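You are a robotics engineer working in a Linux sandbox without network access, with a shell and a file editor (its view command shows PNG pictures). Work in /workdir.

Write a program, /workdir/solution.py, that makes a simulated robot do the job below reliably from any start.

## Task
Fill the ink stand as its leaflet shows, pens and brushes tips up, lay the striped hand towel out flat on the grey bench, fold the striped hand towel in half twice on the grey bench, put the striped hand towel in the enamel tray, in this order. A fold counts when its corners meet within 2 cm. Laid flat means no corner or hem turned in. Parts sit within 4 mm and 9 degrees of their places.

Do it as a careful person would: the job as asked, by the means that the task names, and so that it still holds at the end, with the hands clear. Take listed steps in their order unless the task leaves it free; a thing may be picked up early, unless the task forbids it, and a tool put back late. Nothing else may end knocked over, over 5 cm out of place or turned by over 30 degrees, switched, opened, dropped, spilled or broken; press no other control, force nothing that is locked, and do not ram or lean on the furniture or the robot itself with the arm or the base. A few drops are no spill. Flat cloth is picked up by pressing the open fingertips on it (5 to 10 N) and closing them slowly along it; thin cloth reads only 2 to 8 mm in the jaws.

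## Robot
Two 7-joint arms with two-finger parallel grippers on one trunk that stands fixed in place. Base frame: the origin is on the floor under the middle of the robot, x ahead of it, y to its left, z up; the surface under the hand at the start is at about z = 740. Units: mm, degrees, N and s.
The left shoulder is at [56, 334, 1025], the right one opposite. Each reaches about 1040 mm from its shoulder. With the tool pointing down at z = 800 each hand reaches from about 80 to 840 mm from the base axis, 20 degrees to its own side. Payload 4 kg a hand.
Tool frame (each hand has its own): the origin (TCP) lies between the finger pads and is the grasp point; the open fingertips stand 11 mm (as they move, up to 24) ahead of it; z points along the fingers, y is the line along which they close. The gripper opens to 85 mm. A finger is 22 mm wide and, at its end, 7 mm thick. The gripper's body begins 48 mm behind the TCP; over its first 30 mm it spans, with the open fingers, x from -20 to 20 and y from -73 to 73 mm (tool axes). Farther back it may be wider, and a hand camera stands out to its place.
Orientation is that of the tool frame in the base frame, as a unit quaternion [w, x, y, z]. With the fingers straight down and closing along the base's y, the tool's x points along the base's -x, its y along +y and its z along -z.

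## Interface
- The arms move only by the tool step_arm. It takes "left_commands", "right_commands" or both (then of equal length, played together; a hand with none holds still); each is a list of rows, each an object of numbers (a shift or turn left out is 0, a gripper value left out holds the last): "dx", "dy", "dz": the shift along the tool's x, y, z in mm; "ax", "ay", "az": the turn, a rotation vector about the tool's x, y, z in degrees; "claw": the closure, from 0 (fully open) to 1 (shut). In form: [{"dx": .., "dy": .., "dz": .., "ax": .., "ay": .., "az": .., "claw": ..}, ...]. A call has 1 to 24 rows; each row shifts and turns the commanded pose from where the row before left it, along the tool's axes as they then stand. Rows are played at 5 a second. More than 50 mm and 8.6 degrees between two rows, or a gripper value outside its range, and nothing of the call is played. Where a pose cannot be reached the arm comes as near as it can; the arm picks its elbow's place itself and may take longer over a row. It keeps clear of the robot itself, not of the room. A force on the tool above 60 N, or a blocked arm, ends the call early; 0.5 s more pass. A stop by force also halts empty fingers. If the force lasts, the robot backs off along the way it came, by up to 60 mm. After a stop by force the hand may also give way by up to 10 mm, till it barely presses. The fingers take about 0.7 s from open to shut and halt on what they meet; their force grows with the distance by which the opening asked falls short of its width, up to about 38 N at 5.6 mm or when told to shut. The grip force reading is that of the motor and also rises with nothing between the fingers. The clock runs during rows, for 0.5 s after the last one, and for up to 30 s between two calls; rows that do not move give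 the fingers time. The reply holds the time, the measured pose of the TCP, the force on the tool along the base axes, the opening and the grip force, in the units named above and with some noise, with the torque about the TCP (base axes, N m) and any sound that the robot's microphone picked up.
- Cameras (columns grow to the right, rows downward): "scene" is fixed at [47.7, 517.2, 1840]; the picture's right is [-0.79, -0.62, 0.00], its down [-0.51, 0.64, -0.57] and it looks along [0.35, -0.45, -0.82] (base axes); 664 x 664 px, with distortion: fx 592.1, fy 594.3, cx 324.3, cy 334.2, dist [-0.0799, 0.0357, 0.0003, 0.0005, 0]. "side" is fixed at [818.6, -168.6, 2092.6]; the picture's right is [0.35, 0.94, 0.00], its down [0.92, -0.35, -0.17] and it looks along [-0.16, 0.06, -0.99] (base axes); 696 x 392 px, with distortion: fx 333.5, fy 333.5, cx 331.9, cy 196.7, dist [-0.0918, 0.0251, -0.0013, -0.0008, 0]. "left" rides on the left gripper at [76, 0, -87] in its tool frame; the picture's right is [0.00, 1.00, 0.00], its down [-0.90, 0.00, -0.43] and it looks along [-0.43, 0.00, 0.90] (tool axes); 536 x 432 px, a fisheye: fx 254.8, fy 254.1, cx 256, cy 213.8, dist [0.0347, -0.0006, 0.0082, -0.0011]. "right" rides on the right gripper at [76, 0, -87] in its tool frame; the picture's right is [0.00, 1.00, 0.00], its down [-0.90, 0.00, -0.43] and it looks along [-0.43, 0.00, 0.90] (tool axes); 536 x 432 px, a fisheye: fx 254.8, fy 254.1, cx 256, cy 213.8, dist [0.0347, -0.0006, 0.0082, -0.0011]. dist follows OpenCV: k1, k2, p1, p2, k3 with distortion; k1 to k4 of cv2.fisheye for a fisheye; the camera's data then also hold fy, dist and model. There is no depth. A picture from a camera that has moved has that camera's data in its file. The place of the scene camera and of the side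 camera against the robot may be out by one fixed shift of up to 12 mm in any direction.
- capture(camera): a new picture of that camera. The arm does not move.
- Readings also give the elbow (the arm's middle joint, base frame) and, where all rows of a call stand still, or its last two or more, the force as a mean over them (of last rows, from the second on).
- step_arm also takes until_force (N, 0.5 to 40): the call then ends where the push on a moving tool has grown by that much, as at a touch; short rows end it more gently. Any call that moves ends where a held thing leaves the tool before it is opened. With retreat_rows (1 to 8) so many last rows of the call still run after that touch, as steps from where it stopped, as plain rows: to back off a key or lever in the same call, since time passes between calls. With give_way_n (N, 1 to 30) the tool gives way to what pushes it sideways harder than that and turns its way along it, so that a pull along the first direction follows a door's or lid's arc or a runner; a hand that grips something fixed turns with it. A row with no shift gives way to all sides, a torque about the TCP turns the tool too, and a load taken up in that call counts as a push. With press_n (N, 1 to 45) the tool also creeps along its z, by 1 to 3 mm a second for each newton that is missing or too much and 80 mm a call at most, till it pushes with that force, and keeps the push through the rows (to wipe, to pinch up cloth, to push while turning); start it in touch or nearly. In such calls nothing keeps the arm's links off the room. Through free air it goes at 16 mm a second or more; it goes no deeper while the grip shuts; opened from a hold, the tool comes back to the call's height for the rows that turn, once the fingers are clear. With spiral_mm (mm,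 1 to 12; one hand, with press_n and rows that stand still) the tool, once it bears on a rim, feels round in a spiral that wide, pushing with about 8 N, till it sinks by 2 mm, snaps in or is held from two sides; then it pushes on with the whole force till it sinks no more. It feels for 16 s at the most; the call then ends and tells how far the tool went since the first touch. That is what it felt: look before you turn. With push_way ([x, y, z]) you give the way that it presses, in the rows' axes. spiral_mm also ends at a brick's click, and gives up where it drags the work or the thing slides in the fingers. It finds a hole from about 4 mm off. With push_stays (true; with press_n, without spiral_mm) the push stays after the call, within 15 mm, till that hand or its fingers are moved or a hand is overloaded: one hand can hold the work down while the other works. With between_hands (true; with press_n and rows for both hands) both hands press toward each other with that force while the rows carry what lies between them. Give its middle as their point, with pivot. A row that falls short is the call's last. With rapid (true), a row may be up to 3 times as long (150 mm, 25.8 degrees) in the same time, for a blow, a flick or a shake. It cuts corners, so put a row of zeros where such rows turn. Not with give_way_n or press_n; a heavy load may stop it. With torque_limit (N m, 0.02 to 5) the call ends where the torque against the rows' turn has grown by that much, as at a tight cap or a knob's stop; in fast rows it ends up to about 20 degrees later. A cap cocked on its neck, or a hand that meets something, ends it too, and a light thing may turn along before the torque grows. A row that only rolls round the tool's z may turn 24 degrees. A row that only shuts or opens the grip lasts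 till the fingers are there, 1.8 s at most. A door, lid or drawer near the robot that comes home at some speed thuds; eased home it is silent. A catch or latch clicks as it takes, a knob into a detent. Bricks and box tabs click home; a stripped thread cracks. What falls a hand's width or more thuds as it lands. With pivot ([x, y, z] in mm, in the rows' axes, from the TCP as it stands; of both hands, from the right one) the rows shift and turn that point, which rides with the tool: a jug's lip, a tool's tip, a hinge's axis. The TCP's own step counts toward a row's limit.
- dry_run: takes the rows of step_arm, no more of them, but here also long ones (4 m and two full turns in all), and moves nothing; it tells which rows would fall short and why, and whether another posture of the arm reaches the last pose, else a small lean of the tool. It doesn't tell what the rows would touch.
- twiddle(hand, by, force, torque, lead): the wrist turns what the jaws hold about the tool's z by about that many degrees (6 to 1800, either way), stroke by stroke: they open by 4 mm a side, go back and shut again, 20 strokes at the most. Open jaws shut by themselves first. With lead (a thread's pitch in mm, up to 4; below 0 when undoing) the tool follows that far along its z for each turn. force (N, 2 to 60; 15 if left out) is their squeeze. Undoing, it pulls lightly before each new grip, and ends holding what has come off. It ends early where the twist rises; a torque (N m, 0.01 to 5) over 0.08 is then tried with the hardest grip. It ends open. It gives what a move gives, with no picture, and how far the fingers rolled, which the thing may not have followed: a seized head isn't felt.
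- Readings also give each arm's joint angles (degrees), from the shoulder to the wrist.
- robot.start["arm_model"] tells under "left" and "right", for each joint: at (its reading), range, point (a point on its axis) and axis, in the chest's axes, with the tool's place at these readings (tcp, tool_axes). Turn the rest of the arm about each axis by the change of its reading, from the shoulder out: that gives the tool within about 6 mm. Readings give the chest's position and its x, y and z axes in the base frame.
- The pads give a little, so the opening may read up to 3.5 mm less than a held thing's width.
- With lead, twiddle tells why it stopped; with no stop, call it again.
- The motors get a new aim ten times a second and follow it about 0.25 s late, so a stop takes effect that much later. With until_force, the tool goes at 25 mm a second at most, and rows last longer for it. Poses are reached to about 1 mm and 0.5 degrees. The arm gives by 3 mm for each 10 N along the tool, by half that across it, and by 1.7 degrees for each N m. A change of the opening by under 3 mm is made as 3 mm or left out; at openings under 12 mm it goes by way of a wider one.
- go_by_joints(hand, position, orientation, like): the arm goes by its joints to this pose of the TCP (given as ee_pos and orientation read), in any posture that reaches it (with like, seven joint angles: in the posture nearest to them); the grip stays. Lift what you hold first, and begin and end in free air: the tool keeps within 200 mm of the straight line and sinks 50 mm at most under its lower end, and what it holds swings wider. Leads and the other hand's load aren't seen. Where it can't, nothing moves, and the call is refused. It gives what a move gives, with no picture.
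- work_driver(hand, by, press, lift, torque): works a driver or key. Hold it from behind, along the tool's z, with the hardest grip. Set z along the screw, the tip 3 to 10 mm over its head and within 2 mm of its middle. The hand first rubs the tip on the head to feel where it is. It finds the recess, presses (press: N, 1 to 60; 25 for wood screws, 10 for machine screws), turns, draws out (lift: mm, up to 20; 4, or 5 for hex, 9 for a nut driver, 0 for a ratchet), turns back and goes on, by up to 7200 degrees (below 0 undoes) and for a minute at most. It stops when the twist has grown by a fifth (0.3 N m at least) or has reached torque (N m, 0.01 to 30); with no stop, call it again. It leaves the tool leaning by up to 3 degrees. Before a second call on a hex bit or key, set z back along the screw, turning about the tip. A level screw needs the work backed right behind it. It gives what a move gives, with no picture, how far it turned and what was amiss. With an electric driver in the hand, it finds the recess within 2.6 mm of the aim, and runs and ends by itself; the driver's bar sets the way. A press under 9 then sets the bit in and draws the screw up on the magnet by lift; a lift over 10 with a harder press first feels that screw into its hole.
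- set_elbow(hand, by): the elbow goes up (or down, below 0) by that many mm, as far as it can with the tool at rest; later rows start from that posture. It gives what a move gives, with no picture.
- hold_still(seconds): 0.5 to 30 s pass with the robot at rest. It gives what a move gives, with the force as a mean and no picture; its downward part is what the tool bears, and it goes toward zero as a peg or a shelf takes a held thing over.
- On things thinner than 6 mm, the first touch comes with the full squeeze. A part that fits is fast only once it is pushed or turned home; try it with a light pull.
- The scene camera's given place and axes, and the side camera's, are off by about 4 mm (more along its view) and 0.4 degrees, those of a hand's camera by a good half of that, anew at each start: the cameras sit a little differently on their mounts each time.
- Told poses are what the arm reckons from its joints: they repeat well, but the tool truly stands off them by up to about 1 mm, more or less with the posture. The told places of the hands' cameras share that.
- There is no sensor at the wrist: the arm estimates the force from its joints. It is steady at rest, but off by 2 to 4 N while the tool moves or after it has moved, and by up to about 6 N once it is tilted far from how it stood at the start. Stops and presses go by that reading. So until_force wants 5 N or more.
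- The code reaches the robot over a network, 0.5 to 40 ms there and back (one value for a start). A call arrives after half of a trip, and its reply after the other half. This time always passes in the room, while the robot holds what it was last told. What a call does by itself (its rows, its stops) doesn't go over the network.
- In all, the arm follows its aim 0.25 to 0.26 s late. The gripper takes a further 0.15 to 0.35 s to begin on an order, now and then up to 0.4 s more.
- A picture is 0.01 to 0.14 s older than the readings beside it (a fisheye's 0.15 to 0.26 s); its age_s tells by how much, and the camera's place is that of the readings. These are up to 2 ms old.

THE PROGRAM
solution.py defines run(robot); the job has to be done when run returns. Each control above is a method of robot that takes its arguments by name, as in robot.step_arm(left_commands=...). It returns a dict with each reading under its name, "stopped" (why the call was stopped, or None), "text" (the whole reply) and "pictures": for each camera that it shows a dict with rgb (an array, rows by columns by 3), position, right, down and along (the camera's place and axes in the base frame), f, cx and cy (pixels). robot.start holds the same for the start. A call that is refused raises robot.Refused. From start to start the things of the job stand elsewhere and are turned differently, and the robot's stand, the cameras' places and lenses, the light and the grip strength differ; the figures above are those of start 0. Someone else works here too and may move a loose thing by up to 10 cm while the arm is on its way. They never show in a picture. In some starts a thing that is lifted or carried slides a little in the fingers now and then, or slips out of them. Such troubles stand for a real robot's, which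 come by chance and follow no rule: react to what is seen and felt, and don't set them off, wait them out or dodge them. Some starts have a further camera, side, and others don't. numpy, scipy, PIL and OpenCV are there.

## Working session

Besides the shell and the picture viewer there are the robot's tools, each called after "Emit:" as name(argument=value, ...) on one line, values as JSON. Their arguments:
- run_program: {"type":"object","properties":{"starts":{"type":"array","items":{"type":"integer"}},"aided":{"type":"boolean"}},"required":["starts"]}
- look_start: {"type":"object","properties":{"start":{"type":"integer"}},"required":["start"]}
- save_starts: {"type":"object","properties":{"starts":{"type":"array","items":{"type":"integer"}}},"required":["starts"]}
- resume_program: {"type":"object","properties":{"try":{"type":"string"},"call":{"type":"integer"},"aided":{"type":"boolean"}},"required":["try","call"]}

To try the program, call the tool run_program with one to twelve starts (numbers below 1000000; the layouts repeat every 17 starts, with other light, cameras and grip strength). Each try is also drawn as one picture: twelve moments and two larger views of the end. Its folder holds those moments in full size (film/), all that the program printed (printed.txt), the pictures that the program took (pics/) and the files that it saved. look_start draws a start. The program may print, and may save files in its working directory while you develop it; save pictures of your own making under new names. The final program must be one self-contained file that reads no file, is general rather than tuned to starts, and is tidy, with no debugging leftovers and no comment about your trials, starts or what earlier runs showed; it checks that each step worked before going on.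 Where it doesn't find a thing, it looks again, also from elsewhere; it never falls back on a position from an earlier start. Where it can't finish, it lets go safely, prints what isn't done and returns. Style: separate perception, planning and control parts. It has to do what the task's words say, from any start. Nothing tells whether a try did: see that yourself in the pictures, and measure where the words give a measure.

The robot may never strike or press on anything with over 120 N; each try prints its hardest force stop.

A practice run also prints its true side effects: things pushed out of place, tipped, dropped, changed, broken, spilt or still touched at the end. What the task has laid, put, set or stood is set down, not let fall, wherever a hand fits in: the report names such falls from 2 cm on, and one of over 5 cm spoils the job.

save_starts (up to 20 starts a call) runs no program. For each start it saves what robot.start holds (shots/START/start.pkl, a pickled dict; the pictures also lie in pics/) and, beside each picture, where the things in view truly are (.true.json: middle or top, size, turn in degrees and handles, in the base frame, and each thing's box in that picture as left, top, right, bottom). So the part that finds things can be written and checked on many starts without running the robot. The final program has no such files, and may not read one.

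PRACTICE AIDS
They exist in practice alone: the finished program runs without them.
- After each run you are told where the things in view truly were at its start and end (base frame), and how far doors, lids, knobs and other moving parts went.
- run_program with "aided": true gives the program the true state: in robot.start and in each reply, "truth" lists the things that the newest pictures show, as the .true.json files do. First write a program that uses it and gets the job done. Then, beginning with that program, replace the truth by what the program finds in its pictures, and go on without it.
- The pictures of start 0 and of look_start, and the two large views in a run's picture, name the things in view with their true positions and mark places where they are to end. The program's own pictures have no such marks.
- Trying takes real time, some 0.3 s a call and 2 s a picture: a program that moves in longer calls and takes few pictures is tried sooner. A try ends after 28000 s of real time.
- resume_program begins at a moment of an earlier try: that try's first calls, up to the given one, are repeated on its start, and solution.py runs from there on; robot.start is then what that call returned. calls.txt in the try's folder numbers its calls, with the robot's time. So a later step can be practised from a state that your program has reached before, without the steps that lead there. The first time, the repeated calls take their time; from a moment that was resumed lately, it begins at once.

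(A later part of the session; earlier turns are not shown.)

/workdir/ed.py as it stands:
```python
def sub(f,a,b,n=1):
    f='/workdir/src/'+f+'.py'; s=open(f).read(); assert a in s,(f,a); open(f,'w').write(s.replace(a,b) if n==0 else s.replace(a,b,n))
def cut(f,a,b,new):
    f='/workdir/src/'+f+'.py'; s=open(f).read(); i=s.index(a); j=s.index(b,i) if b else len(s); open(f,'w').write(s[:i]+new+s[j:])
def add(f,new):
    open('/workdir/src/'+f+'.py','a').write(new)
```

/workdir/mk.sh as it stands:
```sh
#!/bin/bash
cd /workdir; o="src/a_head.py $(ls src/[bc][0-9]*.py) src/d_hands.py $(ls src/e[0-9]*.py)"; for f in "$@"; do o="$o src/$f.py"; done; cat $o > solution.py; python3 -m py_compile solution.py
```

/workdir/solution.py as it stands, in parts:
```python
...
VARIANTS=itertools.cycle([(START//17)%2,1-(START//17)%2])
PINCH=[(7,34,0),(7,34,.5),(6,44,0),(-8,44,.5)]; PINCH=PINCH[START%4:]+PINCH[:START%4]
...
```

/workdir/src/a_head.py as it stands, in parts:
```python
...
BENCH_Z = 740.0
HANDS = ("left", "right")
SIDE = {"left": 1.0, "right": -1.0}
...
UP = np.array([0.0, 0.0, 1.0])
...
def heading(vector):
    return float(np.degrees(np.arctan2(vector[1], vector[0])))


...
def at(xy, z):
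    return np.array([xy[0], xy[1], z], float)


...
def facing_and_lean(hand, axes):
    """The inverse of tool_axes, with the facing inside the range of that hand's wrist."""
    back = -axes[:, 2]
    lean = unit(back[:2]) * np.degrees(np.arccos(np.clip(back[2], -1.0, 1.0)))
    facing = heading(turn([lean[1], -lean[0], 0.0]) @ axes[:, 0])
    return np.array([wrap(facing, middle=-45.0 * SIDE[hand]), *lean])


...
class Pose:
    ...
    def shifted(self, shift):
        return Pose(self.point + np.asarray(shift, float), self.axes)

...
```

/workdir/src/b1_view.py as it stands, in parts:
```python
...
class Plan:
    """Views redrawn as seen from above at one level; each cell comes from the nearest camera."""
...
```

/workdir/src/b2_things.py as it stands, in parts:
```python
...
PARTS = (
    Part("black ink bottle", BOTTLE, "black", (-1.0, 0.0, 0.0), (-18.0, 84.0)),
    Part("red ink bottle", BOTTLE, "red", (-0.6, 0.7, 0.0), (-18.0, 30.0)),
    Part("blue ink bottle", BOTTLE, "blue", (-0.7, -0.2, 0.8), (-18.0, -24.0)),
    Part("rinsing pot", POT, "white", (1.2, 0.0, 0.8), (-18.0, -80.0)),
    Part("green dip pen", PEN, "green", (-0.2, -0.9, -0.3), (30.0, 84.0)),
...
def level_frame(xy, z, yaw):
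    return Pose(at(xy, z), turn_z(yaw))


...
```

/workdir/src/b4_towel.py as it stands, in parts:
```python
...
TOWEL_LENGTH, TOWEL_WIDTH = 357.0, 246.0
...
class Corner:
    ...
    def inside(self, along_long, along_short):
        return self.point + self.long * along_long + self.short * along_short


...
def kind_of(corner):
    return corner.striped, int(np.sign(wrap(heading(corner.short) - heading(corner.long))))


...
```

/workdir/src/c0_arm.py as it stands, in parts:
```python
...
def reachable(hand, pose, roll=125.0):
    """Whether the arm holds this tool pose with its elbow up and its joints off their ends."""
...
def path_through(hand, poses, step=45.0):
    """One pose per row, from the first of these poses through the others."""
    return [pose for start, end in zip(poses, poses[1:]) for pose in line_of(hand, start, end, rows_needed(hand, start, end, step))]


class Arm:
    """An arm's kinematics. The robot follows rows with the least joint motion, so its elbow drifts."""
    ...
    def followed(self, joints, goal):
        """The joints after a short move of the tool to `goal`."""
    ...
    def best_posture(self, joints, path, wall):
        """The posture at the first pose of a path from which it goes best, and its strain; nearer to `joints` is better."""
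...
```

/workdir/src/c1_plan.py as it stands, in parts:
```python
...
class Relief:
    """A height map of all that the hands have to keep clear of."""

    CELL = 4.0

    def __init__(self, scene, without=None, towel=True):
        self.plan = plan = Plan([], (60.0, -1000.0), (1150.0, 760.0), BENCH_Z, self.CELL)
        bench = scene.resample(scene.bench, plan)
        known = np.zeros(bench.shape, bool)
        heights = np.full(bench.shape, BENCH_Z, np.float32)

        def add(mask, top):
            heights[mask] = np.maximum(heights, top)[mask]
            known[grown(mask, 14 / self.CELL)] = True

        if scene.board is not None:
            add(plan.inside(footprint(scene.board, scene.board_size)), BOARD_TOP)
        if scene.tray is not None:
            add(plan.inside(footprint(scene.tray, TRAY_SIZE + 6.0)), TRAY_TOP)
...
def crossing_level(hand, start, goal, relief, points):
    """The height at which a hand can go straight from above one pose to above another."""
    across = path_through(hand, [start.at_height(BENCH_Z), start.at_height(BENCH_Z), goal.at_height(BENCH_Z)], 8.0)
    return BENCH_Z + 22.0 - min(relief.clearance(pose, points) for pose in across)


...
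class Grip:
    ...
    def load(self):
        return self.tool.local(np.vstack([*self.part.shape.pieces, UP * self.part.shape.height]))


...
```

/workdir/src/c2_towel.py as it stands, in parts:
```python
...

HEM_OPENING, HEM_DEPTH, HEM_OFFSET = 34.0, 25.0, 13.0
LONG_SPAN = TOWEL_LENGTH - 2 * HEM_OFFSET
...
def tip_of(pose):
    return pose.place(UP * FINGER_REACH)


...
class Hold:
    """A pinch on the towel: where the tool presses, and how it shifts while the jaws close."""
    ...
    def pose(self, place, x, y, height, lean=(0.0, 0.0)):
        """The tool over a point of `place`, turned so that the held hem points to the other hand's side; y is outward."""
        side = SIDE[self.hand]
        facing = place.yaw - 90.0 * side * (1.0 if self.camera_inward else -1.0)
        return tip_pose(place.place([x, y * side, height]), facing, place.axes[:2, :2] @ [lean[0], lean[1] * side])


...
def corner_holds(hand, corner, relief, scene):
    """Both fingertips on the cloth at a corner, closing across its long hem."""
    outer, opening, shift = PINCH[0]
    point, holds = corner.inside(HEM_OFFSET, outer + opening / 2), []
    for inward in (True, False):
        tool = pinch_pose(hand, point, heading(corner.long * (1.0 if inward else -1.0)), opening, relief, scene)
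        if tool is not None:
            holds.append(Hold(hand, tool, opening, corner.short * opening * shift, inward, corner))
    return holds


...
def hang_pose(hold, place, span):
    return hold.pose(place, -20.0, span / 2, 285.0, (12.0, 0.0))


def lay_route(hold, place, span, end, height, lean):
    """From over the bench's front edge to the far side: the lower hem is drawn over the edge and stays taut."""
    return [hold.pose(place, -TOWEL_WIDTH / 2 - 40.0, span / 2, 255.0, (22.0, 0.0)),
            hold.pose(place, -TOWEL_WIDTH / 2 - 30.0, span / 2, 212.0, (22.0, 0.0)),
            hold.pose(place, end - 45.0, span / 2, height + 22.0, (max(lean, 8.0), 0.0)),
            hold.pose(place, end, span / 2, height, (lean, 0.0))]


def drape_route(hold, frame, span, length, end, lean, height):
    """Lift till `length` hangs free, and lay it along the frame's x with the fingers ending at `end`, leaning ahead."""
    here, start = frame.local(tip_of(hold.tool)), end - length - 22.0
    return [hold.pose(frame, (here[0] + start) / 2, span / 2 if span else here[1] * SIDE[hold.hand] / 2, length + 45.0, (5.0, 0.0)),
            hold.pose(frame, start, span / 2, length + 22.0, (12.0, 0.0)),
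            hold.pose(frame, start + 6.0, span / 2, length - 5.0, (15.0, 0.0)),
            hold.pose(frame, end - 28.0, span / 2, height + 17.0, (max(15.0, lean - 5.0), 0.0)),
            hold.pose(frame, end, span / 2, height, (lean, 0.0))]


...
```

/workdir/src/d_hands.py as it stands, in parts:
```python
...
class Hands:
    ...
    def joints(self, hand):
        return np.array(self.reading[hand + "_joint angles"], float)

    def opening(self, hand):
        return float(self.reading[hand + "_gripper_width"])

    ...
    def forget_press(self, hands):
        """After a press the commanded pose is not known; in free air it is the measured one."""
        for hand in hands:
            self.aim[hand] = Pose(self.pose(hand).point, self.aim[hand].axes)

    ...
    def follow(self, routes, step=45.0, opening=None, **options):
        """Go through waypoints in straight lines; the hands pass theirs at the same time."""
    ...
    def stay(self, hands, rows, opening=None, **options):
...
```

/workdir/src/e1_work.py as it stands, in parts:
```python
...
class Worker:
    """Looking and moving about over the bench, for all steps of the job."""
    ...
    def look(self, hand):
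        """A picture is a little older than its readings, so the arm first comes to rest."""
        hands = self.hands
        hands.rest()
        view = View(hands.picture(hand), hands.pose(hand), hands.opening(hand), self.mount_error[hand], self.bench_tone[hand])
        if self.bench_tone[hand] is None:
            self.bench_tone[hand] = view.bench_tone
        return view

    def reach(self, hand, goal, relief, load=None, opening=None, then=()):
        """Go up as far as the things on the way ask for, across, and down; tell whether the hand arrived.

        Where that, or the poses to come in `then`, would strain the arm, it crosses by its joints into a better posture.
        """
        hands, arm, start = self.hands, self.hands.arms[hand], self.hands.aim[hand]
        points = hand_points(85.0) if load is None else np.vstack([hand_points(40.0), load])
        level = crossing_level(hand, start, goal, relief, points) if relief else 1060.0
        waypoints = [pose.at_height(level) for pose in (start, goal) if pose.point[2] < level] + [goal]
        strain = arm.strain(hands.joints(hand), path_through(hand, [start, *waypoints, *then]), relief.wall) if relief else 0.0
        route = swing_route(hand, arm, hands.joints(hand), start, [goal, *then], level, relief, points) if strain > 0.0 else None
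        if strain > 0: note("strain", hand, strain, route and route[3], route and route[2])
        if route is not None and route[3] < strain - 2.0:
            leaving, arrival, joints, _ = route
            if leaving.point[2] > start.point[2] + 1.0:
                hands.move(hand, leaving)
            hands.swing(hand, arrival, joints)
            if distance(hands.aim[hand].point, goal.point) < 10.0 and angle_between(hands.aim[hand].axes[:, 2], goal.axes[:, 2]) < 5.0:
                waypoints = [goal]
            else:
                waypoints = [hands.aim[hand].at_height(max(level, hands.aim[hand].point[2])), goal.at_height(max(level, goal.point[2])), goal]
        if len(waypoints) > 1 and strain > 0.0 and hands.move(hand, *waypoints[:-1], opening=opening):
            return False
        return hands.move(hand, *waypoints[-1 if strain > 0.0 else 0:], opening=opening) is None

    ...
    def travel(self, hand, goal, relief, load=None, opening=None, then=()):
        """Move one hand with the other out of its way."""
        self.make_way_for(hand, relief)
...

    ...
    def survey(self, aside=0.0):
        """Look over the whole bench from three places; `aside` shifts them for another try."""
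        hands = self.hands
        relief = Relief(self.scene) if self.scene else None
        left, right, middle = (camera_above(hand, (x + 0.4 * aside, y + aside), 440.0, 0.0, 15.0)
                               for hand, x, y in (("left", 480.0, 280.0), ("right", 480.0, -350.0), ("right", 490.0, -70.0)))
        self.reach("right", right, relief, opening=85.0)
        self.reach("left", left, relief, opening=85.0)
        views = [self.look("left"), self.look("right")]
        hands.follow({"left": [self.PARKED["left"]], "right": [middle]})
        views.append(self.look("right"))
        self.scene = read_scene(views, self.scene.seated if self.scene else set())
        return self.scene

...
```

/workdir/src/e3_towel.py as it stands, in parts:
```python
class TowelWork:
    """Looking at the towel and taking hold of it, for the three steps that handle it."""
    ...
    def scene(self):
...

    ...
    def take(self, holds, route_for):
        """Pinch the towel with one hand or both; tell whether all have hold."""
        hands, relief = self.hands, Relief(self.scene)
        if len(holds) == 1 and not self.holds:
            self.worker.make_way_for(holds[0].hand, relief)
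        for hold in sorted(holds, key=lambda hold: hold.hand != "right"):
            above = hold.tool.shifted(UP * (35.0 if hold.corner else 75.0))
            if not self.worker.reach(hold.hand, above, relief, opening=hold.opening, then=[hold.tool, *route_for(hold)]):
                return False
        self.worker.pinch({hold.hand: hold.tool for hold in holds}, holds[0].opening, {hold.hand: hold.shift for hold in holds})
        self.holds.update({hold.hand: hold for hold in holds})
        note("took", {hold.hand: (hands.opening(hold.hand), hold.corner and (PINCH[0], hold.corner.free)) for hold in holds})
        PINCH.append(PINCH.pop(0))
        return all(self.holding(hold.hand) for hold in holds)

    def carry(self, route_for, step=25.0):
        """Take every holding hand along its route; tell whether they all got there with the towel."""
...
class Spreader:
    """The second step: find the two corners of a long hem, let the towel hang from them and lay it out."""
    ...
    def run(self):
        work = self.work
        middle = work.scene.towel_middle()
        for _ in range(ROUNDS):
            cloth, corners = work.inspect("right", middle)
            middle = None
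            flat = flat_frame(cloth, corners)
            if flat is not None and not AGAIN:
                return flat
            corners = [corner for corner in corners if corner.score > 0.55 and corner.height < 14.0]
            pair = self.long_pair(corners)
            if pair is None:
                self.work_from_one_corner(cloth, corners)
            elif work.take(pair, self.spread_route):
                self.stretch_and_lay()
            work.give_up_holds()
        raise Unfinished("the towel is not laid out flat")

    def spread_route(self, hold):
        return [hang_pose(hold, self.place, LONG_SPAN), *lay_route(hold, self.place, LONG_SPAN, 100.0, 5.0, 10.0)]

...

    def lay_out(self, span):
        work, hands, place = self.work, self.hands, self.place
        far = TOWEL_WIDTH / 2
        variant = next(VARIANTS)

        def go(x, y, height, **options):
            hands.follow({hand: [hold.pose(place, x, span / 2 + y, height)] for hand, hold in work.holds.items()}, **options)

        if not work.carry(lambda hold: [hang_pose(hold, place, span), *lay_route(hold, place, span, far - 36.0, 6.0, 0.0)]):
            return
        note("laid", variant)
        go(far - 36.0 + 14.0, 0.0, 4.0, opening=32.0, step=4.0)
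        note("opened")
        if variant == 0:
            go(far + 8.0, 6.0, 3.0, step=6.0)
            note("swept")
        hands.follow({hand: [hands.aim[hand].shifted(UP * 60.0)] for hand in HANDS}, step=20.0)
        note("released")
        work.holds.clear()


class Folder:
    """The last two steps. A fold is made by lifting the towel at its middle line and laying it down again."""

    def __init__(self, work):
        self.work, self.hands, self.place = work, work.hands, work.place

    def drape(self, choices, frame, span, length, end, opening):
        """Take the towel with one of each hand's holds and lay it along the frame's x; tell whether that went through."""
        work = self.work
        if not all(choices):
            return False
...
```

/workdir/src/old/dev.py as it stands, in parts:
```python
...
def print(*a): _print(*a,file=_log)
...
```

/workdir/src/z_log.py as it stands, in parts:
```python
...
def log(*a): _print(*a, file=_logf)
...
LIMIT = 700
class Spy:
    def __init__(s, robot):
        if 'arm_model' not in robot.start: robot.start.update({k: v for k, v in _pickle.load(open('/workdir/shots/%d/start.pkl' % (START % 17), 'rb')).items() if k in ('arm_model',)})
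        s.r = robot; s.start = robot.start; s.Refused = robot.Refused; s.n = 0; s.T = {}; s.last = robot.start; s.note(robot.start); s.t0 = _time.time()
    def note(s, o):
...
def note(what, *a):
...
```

View /workdir/runs/021_start28/film.png

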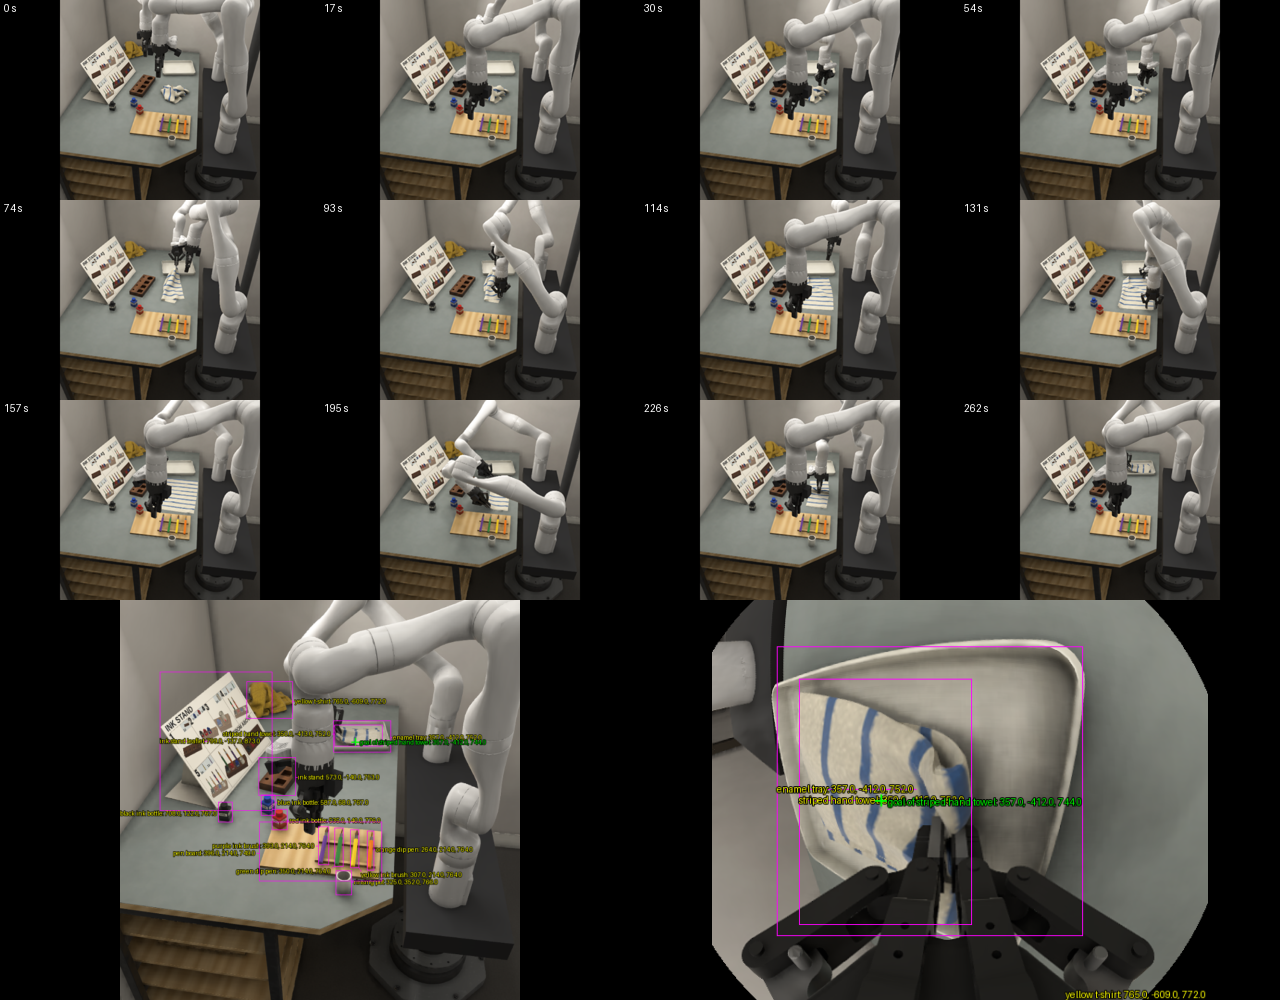

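```bash
cd /workdir && head -24 runs/021_start45/log.txt | cut -c1-220; head -16 runs/021_start45/calls.txt | cut -c1-200; cat src/b1_view.py
```

```text
  #1 t5 R 24 [ 429.4 -350.3 1076.3] w85.1 F [-0.1  0.3  1.4]  
  #2 t8 L 24 [ 526.4  359.1 1064.6] w85.1 F [ 0.2 -0.6 -1. ]   left hand out of reach, approached as far as the arm can: row 10 (row 10: joint 6, 7 at its end (1 is at the s
  #4 cap left survey<run wall 9
  #6 cap right survey<run wall 12
  #7 t11 L 14 [ 523.9  360.9 1063.4] w85.1 F [-0.1 -0.6 -1. ]   left hand out of reach, approached as far as the arm can: row 1 (row 1: joint 6, 7 at its end (1 is at the sho
  #7 t11 R 14 [ 429.4 -329.2 1076.4] w85.1 F [-0.1  0.   0.8]   left hand out of reach, approached as far as the arm can: row 1 (row 1: joint 6, 7 at its end (1 is at the sho
  #9 cap right survey<run wall 16
* place [366.  -95.1 740. ] -2.0 236.0
* strain left 35.98 -7.59 [-80.21  17.23 -70.11  91.78  16.31  82.52  28.76]
  #10 t20 go_by_joints left [-21.7  39.3  25.   87.5 -24.5  99.9 -73.3] [-21.4  39.2  25.4  87.6 -24.7  99.9 -73.4] None
  #11 t25 go_by_joints left [-80.2  17.2 -70.1  91.8  16.3  82.5  28.8] [-79.2  17.1 -69.   91.5  16.   82.8  28.9] None
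  #12 t26 L 1 [ 379.1  490.1 1080.3] w85.1 F [0.  0.8 0.8]  
  #13 t28 R 6 [ 308.7 -154.1  986.8] w85.1 F [ 0.2 -0.4  2. ]  
  #15 cap right inspect<run wall 40
  #16 t30 R 2 [308.8 -64.1 986.8] w85.1 F [-0.2  0.7 -0.3]  
  #18 cap right inspect<run wall 45
* #18 t31 inspect right area 0.26 S0.81 h0 f28 c0:4 C0.61 h5 f46 FALSE C0.42 h8 f26 FALSE | open 0.26 top 81 z [ 2  1 81  1]
  #19 t37 R 20 [ 301.4 -140.9  802.4] w33.8 F [-0.9  0.2  1.2]  
  #20 t39 R 1 [ 302.3 -140.6  768.4] w33.8 F [0.  0.9 2.4] {'until_force': 10.0} 
  #21 t40 R 5 [ 302.6 -140.2  767.5] w34.6 F [0.  0.2 8.9] {'press_n': 9.0} 
  #22 t42 R 6 [ 314.2 -129.5  768.1] w0.0 F [-1.3 -0.2  9.4] {'press_n': 9.0} 
  #23 t43 R 1 [ 313.6 -128.8  777.6] w0.0 F [0.6 1.4 0.8]  
* #23 t43 took {'right': (0.0, ((7, 34, 0.5), 28.0))} r->c0:47 | open 0.27 top 70 z [ 2  1 70  2]
  #24 t44 R 2 [ 313.6 -128.8  777.5] w25.8 F [0.  1.5 1. ]  
1 5.4 s step_arm
2 8.0 s step_arm
3 9.0 s hold_still
4 9.1 s capture
5 10.2 s hold_still
6 10.2 s capture
7 11.0 s step_arm
8 12.1 s hold_still
9 12.1 s capture
10 19.5 s go_by_joints
11 25.4 s go_by_joints
12 26.1 s step_arm
13 27.9 s step_arm
14 28.9 s hold_still
15 28.9 s capture
16 30.1 s step_arm
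# --------------------------------------------------------------------------------------
# Perception: pictures
# --------------------------------------------------------------------------------------

def box_points(low, high, steps=2):
    axes = [np.linspace(a, b, steps) for a, b in zip(low, high)]
    return np.stack(np.meshgrid(*axes), -1).reshape(-1, 3)


def gripper_parts(opening):
    """Convex pieces that cover the gripper, in its tool frame."""
    half, tip = opening / 2, FINGER_REACH + 2.0 - 13.0 * (opening / 85.0) ** 3
    parts = [box_points((-30, -32, -80), (30, 32, -60), 5), box_points((-20, -20, -60), (20, 20, -48), 5)]
    for sign in (1, -1):
        pad = box_points((-13, half - 2, tip - 42), (13, half + 11, tip), 3)
        knuckle = box_points((-15, half, tip - 56), (15, half + 30, tip - 36), 3)
        root = box_points((-20, 8, -72), (20, 48 + half * 0.6, -56), 3)
        parts += [piece * [1, sign, 1] for piece in (pad, np.vstack([knuckle, root]))]
    return parts


def disc(radius):
    size = 2 * int(round(radius)) + 1
    return cv2.getStructuringElement(cv2.MORPH_ELLIPSE, (size, size))


def grown(mask, radius):
    return cv2.dilate(mask.astype(np.uint8), disc(radius)) > 0


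def shrunk(mask, radius):
    return cv2.erode(mask.astype(np.uint8), disc(radius)) > 0


def closed(mask, radius):
    return shrunk(grown(mask, radius), radius)


def opened(mask, radius):
    return grown(shrunk(mask, radius), radius)


def blobs(mask, least=1):
    """The connected pieces of a mask with at least so many pixels, largest first."""
    count, labels, stats, _ = cv2.connectedComponentsWithStats(mask.astype(np.uint8))
    areas = stats[:, cv2.CC_STAT_AREA]
    return [labels == i for i in sorted(range(1, count), key=lambda i: -areas[i]) if areas[i] >= least]


def hull_of(mask):
    filled = np.zeros(mask.shape, np.uint8)
    if mask.any():
        cv2.fillConvexPoly(filled, cv2.convexHull(cv2.findNonZero(mask.astype(np.uint8))), 1)
    return filled > 0


class View:
    """A hand camera's picture, with its colours taken relative to the bench.

    `tones` holds for each pixel the log brightness, log red/green and log blue/green, all
    zero on the bench, so they do not depend on the light or on the camera's colour cast.
    """

    def __init__(self, picture, tool, opening, mount_error=None, bench_tone=None):
        self.tool = tool
        self.focal = np.array([picture["f"], picture["fy"]], float)
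        self.centre = np.array([picture["cx"], picture["cy"]], float)
        self.dist = np.array(picture["dist"], float)
        axes = np.array([picture["right"], picture["down"], picture["along"]], float).T
        self.told = Pose(np.array(picture["position"], float), axes)
        self.camera = self.corrected(np.zeros(6) if mount_error is None else mount_error)
        self.rgb = np.asarray(picture["rgb"])
        self.valid = self._unobstructed(opening)
        self.tones, self.bench_tone = self._relative_tones(bench_tone)

    def corrected(self, mount_error):
        """The camera's frame, given the shift and turn of its mount (camera axes)."""
        return Pose(self.told.place(mount_error[:3]), self.told.axes @ turn(mount_error[3:]))

    def project(self, points, camera=None):
        local = (camera or self.camera).local(points)
        radius = np.hypot(local[..., 0], local[..., 1]) + 1e-9
        angle = np.arctan2(radius, local[..., 2])
        bent = angle * np.polyval([*self.dist[::-1], 1.0], angle * angle)
        return local[..., :2] * (bent / radius)[..., None] * self.focal + self.centre

    def rays(self, pixels):
        plane = (np.asarray(pixels, float) - self.centre) / self.focal
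        bent = np.linalg.norm(plane, axis=-1) + 1e-9
        angle = bent.copy()
        for _ in range(4):
            angle = bent / np.polyval([*self.dist[::-1], 1.0], angle * angle)
        local = np.concatenate([plane * (np.sin(angle) / bent)[..., None], np.cos(angle)[..., None]], -1)
        return local @ self.camera.axes.T

    def on_level(self, pixels, z):
        """Where the rays of these pixels meet the level z."""
        rays = self.rays(pixels)
        return self.camera.point + rays * ((z - self.camera.point[2]) / np.minimum(rays[..., 2], -1e-3))[..., None]

    @staticmethod
    def sample(image, pixels):
        pixels = np.asarray(pixels, np.float32)
        grid = pixels if pixels.ndim == 3 else pixels.reshape(1, -1, 2)
        values = cv2.remap(image, grid[..., 0], grid[..., 1], cv2.INTER_LINEAR)
        return values.reshape(pixels.shape[:-1] + image.shape[2:])

    def sees(self, pixels):
        return self.sample(self.valid.astype(np.uint8) * 255, pixels) > 250

    def _unobstructed(self, opening):
        rows, columns = np.indices(self.rgb.shape[:2])
        inside = np.hypot((columns - self.centre[0]) / self.focal[0], (rows - self.centre[1]) / self.focal[1]) < 1.1
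        mask = inside.astype(np.uint8)
        for part in gripper_parts(opening):
            cv2.fillConvexPoly(mask, cv2.convexHull(np.int32(self.project(self.tool.place(part)))), 0)
        return shrunk(mask, 3)

    def _relative_tones(self, bench_tone):
        logs = np.log(cv2.GaussianBlur(self.rgb.astype(np.float32), (0, 0), 0.7) + 6.0)
        tones = np.stack([logs.mean(-1), logs[..., 0] - logs[..., 1], logs[..., 2] - logs[..., 1]], -1)
        pixels = np.stack(np.meshgrid(np.arange(0, logs.shape[1], 5), np.arange(0, logs.shape[0], 5)), -1).reshape(-1, 2)
        ground = self.on_level(pixels, BENCH_Z)
        pixels = pixels[self.valid[pixels[:, 1], pixels[:, 0]] & (ground[:, 0] > 230) & (ground[:, 0] < 900)
                        & (np.abs(ground[:, 1] + 100) < 600)]
        samples = cv2.blur(tones, (5, 5))[pixels[:, 1], pixels[:, 0]]
        if bench_tone is None:
            seeds = samples[::max(1, len(samples) // 200)]
            votes = (np.abs(samples[None] - seeds[:, None]) < [0.15, 0.03, 0.03]).all(-1).sum(1)
            bench_tone = seeds[votes.argmax()]
        bench = (np.abs(samples - bench_tone) < [0.45, 0.05, 0.05]).all(-1)
        if bench.sum() < 150:
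            return (tones - bench_tone).astype(np.float32), bench_tone

        def terms(u, v):
            u, v = (u - self.centre[0]) / self.focal[0], (v - self.centre[1]) / self.focal[1]
            return np.stack([np.ones_like(u), u, v, u * u, u * v, v * v], -1)

        design, bright = terms(pixels[:, 0], pixels[:, 1]), samples[:, 0]
        shading = np.array([np.median(bright[bench]), 0, 0, 0, 0, 0])
        for width in (0.25, 0.12, 0.08):
            use = bench & (np.abs(bright - design @ shading) < width)
            shading = np.linalg.solve(design[use].T @ design[use] + np.diag([1e-6] + [2.0] * 5), design[use].T @ bright[use])
        bench_tone = np.median(samples[use], 0)
        rows, columns = np.indices(logs.shape[:2])
        tones[..., 0] -= terms(columns, rows) @ shading
        tones[..., 1:] -= bench_tone[1:]
        return tones.astype(np.float32), bench_tone


class Plan:
    """Views redrawn as seen from above at one level; each cell comes from the nearest camera."""

    def __init__(self, views, low, high, z, cell):
        self.low, self.cell, self.z = np.array(low, float), cell, z
        rows, columns = np.indices(np.ceil((np.array(high) - self.low) / cell).astype(int))
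        self.xy = np.stack([rows, columns], -1) * cell + self.low
        points = np.concatenate([self.xy, np.full(rows.shape + (1,), z)], -1)
        self.tones = np.zeros(rows.shape + (3,), np.float32)
        self.slant = np.full(rows.shape, np.inf)
        for view in views:
            pixels = view.project(points)
            slant = np.linalg.norm(self.xy - view.camera.point[:2], axis=-1) / (view.camera.point[2] - z)
            better = view.sees(pixels) & (slant < self.slant)
            self.tones[better] = view.sample(view.tones, pixels)[better]
            self.slant[better] = slant[better]
        self.seen = np.isfinite(self.slant)

    @classmethod
    def around(cls, views, middle, reach, z, cell):
        middle = np.asarray(middle, float)[:2]
        return cls(views, middle - reach, middle + reach, z, cell)

    def cells(self, xy):
        """Points as (column, row), the order that OpenCV uses."""
        return ((np.asarray(xy, float)[..., :2] - self.low) / self.cell)[..., ::-1]

    def points(self, cells):
        return np.asarray(cells, float)[..., ::-1] * self.cell + self.low

    def values(self, image, xy):
        return View.sample(image.astype(np.float32), self.cells(xy))

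    def area(self, mask):
        return float(mask.sum()) * self.cell ** 2

    def inside(self, outline):
        mask = np.zeros(self.seen.shape, np.uint8)
        cv2.fillPoly(mask, [np.int32(np.round(self.cells(outline)))], 1)
        return mask > 0

    def near(self, point, radius):
        return np.linalg.norm(self.xy - np.asarray(point, float)[:2], axis=-1) < radius

    def rectangle(self, mask):
        """Middle, heading of the long side, length and width of the least rectangle around a mask."""
        middle, (first, second), angle = cv2.minAreaRect(self.xy[mask].astype(np.float32))
        if first < second:
            first, second, angle = second, first, angle + 90.0
        return np.array(middle), wrap(angle, 180.0), first + self.cell, second + self.cell
```

```bash
cd /workdir && python3 - <<'E'
from ed import *
# relief before any survey
sub('c1_plan','''        self.plan = plan = Plan([], (60.0, -1000.0), (1150.0, 760.0), BENCH_Z, self.CELL)
''','''        self.plan = plan = Plan([], (60.0, -1000.0), (1150.0, 760.0), BENCH_Z, self.CELL)
        if scene is None:
            self.heights, self.wall = BENCH_Z + np.where(plan.xy[..., 0] < 640.0, 190.0, 290.0), -650.0
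            return
''')
sub('c1_plan','"""A height map of all that the hands have to keep clear of."""','"""A height map of all that the hands have to keep clear of; before the first survey, a cautious guess."""')
sub('e1_work','''crossing_level(hand, start, goal, relief, points) if relief else 1060.0''','crossing_level(hand, start, goal, relief, points)')
sub('e1_work',''', relief.wall) if relief else 0.0''',', relief.wall)')
sub('e1_work','''        relief = Relief(self.scene) if self.scene else None
''','''        relief = Relief(self.scene)
''')
sub('e1_work','''        hands.follow({"left": [self.PARKED["left"]], "right": [middle]})
''','''        self.travel("right", middle, relief)
''')
sub('e1_work','''        hands = self.hands
        relief = Relief(self.scene)
''','''        relief = Relief(self.scene)
''')
sub('c2_towel','''    outer, opening, shift = PINCH[0]
    point, holds = corner.inside(HEM_OFFSET, outer + opening / 2), []''','''    point, holds = corner.inside(HEM_OFFSET, HEM_DEPTH), []''')
sub('c2_towel','''heading(corner.long * (1.0 if inward else -1.0)), opening, relief''','''heading(corner.long * (1.0 if inward else -1.0)), HEM_OPENING, relief''')
sub('c2_towel','Hold(hand, tool, opening, corner.short * opening * shift, inward, corner)','Hold(hand, tool, HEM_OPENING, np.zeros(2), inward, corner)')
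sub('c2_towel','HEM_OPENING, HEM_DEPTH, HEM_OFFSET = 34.0, 25.0, 13.0','HEM_OPENING, HEM_DEPTH, HEM_OFFSET = 44.0, 27.0, 13.0')
sub('c2_towel','def drape_route(','''def edge_route(hold, place, front, span, beyond):
    """From the far side to just past the bench's front edge, leaning as much as it takes to get there."""
    edge = level_frame((front, place.point[1]), BENCH_Z, 0.0)
    ends = [hold.pose(edge, -beyond, span / 2, 14.0, (lean, 0.0)) for lean in np.arange(0.0, 45.0, 2.0)]
    end = next((pose for pose in ends if reachable(hold.hand, pose.shifted([-6.0, 0.0, 0.0]), 180.0)), ends[-1])
    return [hold.pose(place, TOWEL_WIDTH / 2 + 5.0, span / 2, 255.0, (5.0, 0.0)), end]


def drape_route(''')
sub('e3_towel','''        note("took", {hold.hand: (hands.opening(hold.hand), hold.corner and (PINCH[0], hold.corner.free)) for hold in holds})
        PINCH.append(PINCH.pop(0))
''','''        note("took", {hold.hand: (hands.opening(hold.hand), hold.corner and (hold.corner.free, kind_of(hold.corner)[1] * SIDE[hold.hand])) for hold in holds})
''')
sub('e3_towel','''return [hang_pose(hold, self.place, LONG_SPAN), *lay_route(hold, self.place, LONG_SPAN, 100.0, 5.0, 10.0)]''',
'''return [hang_pose(hold, self.place, LONG_SPAN), *lay_route(hold, self.place, LONG_SPAN, 100.0, 5.0, 10.0)[:3],
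                *edge_route(hold, self.place, self.work.scene.front, LONG_SPAN, 30.0)]''')
cut('e3_towel','    def lay_out(self, span):','class Folder','''    def lay_out(self, span):
        work, hands, place, front = self.work, self.hands, self.place, self.work.scene.front
        double, beyond = next(VARIANTS)
        if not work.carry(lambda hold: [hang_pose(hold, place, span), *lay_route(hold, place, span, 95.0, 60.0, 5.0)[:3 * double],
                                        *edge_route(hold, place, front, span, beyond)]):
            return
        note("laid", double, beyond, [round(facing_and_lean(h, hands.aim[h].axes)[1]) for h in HANDS], hands.joints("right").astype(int))
        hands.stay(HANDS, 4, opening=34.0)
        note("opened")
        edge = level_frame((front, place.point[1]), BENCH_Z, 0.0)
        holds = dict(work.holds)
        work.holds.clear()
        x = TOWEL_WIDTH - 49.0 - beyond - 45.0
        def poses(frame, x, y, h):
            return {hand: next(p for p in (hold.pose(frame, x, y, h, (l, 0.0)) for l in range(0, 46, 3)) if reachable(hand, p.shifted([-6.0, 0, 0]), 180.0)) for hand, hold in holds.items()}
        a = poses(edge, x, 130.0, 45.0); b = {h: p.shifted(-UP * 40.0) for h, p in a.items()}
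        hands.follow({hand: [hands.aim[hand].shifted(UP * 45.0)] for hand in HANDS}, step=20.0)
        note("released")
        hands.follow({hand: [a[hand]] for hand in HANDS}, opening=0.0)
        hands.follow({hand: [b[hand]] for hand in HANDS}, until_force=8.0)
        hands.stay(HANDS, 3, press_n=6.0)
        note("pressed")
        goal = poses(place, TOWEL_WIDTH / 2 - 45.0, 132.0, 0.0)
        hands.follow({hand: [hands.aim[hand].shifted(at(tip_of(goal[hand]) - tip_of(hands.aim[hand]), 0.0))] for hand in HANDS}, step=10.0, press_n=6.0)
        note("slid")
        hands.follow({hand: [hands.aim[hand].shifted(UP * 40.0)] for hand in HANDS}, step=20.0)
        hands.forget_press(HANDS)
        note("lifted")


''')
sub('e3_towel','''            if flat is not None and not AGAIN:''','''            if flat is not None: note("IS FLAT")
            if flat is not None and not AGAIN:''')
E
cat > src/y4.py <<'E'
import itertools
ROUNDS=8; AGAIN=True; LIMIT=270
V=[(0,30.),(1,30.),(1,15.),(0,15.)]; VARIANTS=itertools.cycle(V[START%4:]+V[:START%4])
def run(robot):
    global SPY
    SPY=robot=Spy(robot); W=robot.worker=Worker(robot)
    try:
        W.survey(); W.scene.seated=set(PARTS)
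        work=TowelWork(W); log('* place',work.place.point,work.place.yaw,W.scene.front)
        flat=Spreader(work).run(); log('* FLAT')
        Folder(work).run(flat); log('* DONE')
    except Unfinished as e: log('* UNFINISHED',e)
    except TimeoutError: log('* LIMIT')
    except Exception:
        import traceback; log('* CRASH', traceback.format_exc())
E
cat > t4.py <<'E'
from tl import *
for s,front,y in ((11,194,-104),(7,194,-204),(12,242,-150),(15,298,-38),(13,194,-154)):
    st=pickle.load(open('shots/%d/start.pkl'%s,'rb')); arms={h:Arm(st,h) for h in HANDS}
    pl=level_frame((front+148,y),BENCH_Z,0.)
    for h in HANDS:
        for inw in (True,False):
            hold=Hold(h,None,44,None,inw)
            route=[hang_pose(hold,pl,330),*lay_route(hold,pl,330,100,5,10)[:3],*edge_route(hold,pl,front,330,30)]
            path=path_through(h,[route[0],*route]); j,strain=arms[h].best_posture(np.zeros(7),path,y-12-590)
            js=[j]
            for p in path: js.append(arms[h].followed(js[-1],p))
            print(s,h,inw,'lean',facing_and_lean(h,route[-1].axes)[1].round(),'strain %.0f'%strain,js[-1].round(), 'min|j6| %.0f'%np.abs(np.array(js)[:,5]).min())
E
python3 t4.py
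```

```text
11 left True lean -0.0 strain -4 [ 45.  34. -32. 135.  50.  23. -30.] min|j6| 23
11 left False lean -0.0 strain -1 [  83.   30.   19.  136.  -33.   18. -125.] min|j6| 18
11 right True lean 28.0 strain -1 [-26.  54. -57. 139.  46.  45.  19.] min|j6| 45
11 right False lean 28.0 strain -0 [ -17.   46.  -41.  139.   32.   36. -143.] min|j6| 36
7 left True lean -0.0 strain -6 [ 61.  37. -19. 118.  23.  29.  -7.] min|j6| 29
7 left False lean -0.0 strain -1 [  88.   36.   20.  119.  -24.   29. -141.] min|j6| 29
7 right True lean 30.0 strain -3 [-42.  50. -48. 138.  46.  49.  43.] min|j6| 49
7 right False lean 30.0 strain -3 [ -42.   50.  -48.  138.   46.   49. -137.] min|j6| 49
12 left True lean -0.0 strain -4 [ 51.  35. -18. 124.  25.  25.   1.] min|j6| 25
12 left False lean -0.0 strain -1 [  77.   34.   18.  125.  -24.   25. -130.] min|j6| 25
12 right True lean 20.0 strain -1 [-31.  44. -48. 139.  45.  40.  34.] min|j6| 40
12 right False lean 20.0 strain -1 [ -25.   40.  -38.  139.   36.   34. -135.] min|j6| 34
15 left True lean -0.0 strain -4 [ 20.  34. -32. 134.  49.  23.  -4.] min|j6| 23
15 left False lean -0.0 strain -1 [  55.   30.   15.  136.  -26.   17. -108.] min|j6| 17
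15 right True lean 4.0 strain -1 [  1.  35. -37. 139.  50.  23.   9.] min|j6| 23
15 right False lean 4.0 strain 1 [  23.   29.   -7.  140.    5.   15. -124.] min|j6| 15
13 left True lean -0.0 strain -4 [ 57.  34. -20. 126.  28.  24. -10.] min|j6| 24
13 left False lean -0.0 strain -1 [  86.   33.   20.  128.  -27.   24. -134.] min|j6| 24
13 right True lean 30.0 strain -2 [-31.  50. -47. 139.  41.  45.  36.] min|j6| 45
13 right False lean 30.0 strain -2 [ -31.   50.  -47.  139.   41.   45. -144.] min|j6| 45
```

```bash
cd /workdir && ./mk.sh z_log y4 && python3 -c "import ast;ast.parse(open('solution.py').read())" && python3 -m pyflakes solution.py 2>/dev/null | head
```

```text
(no output)
```

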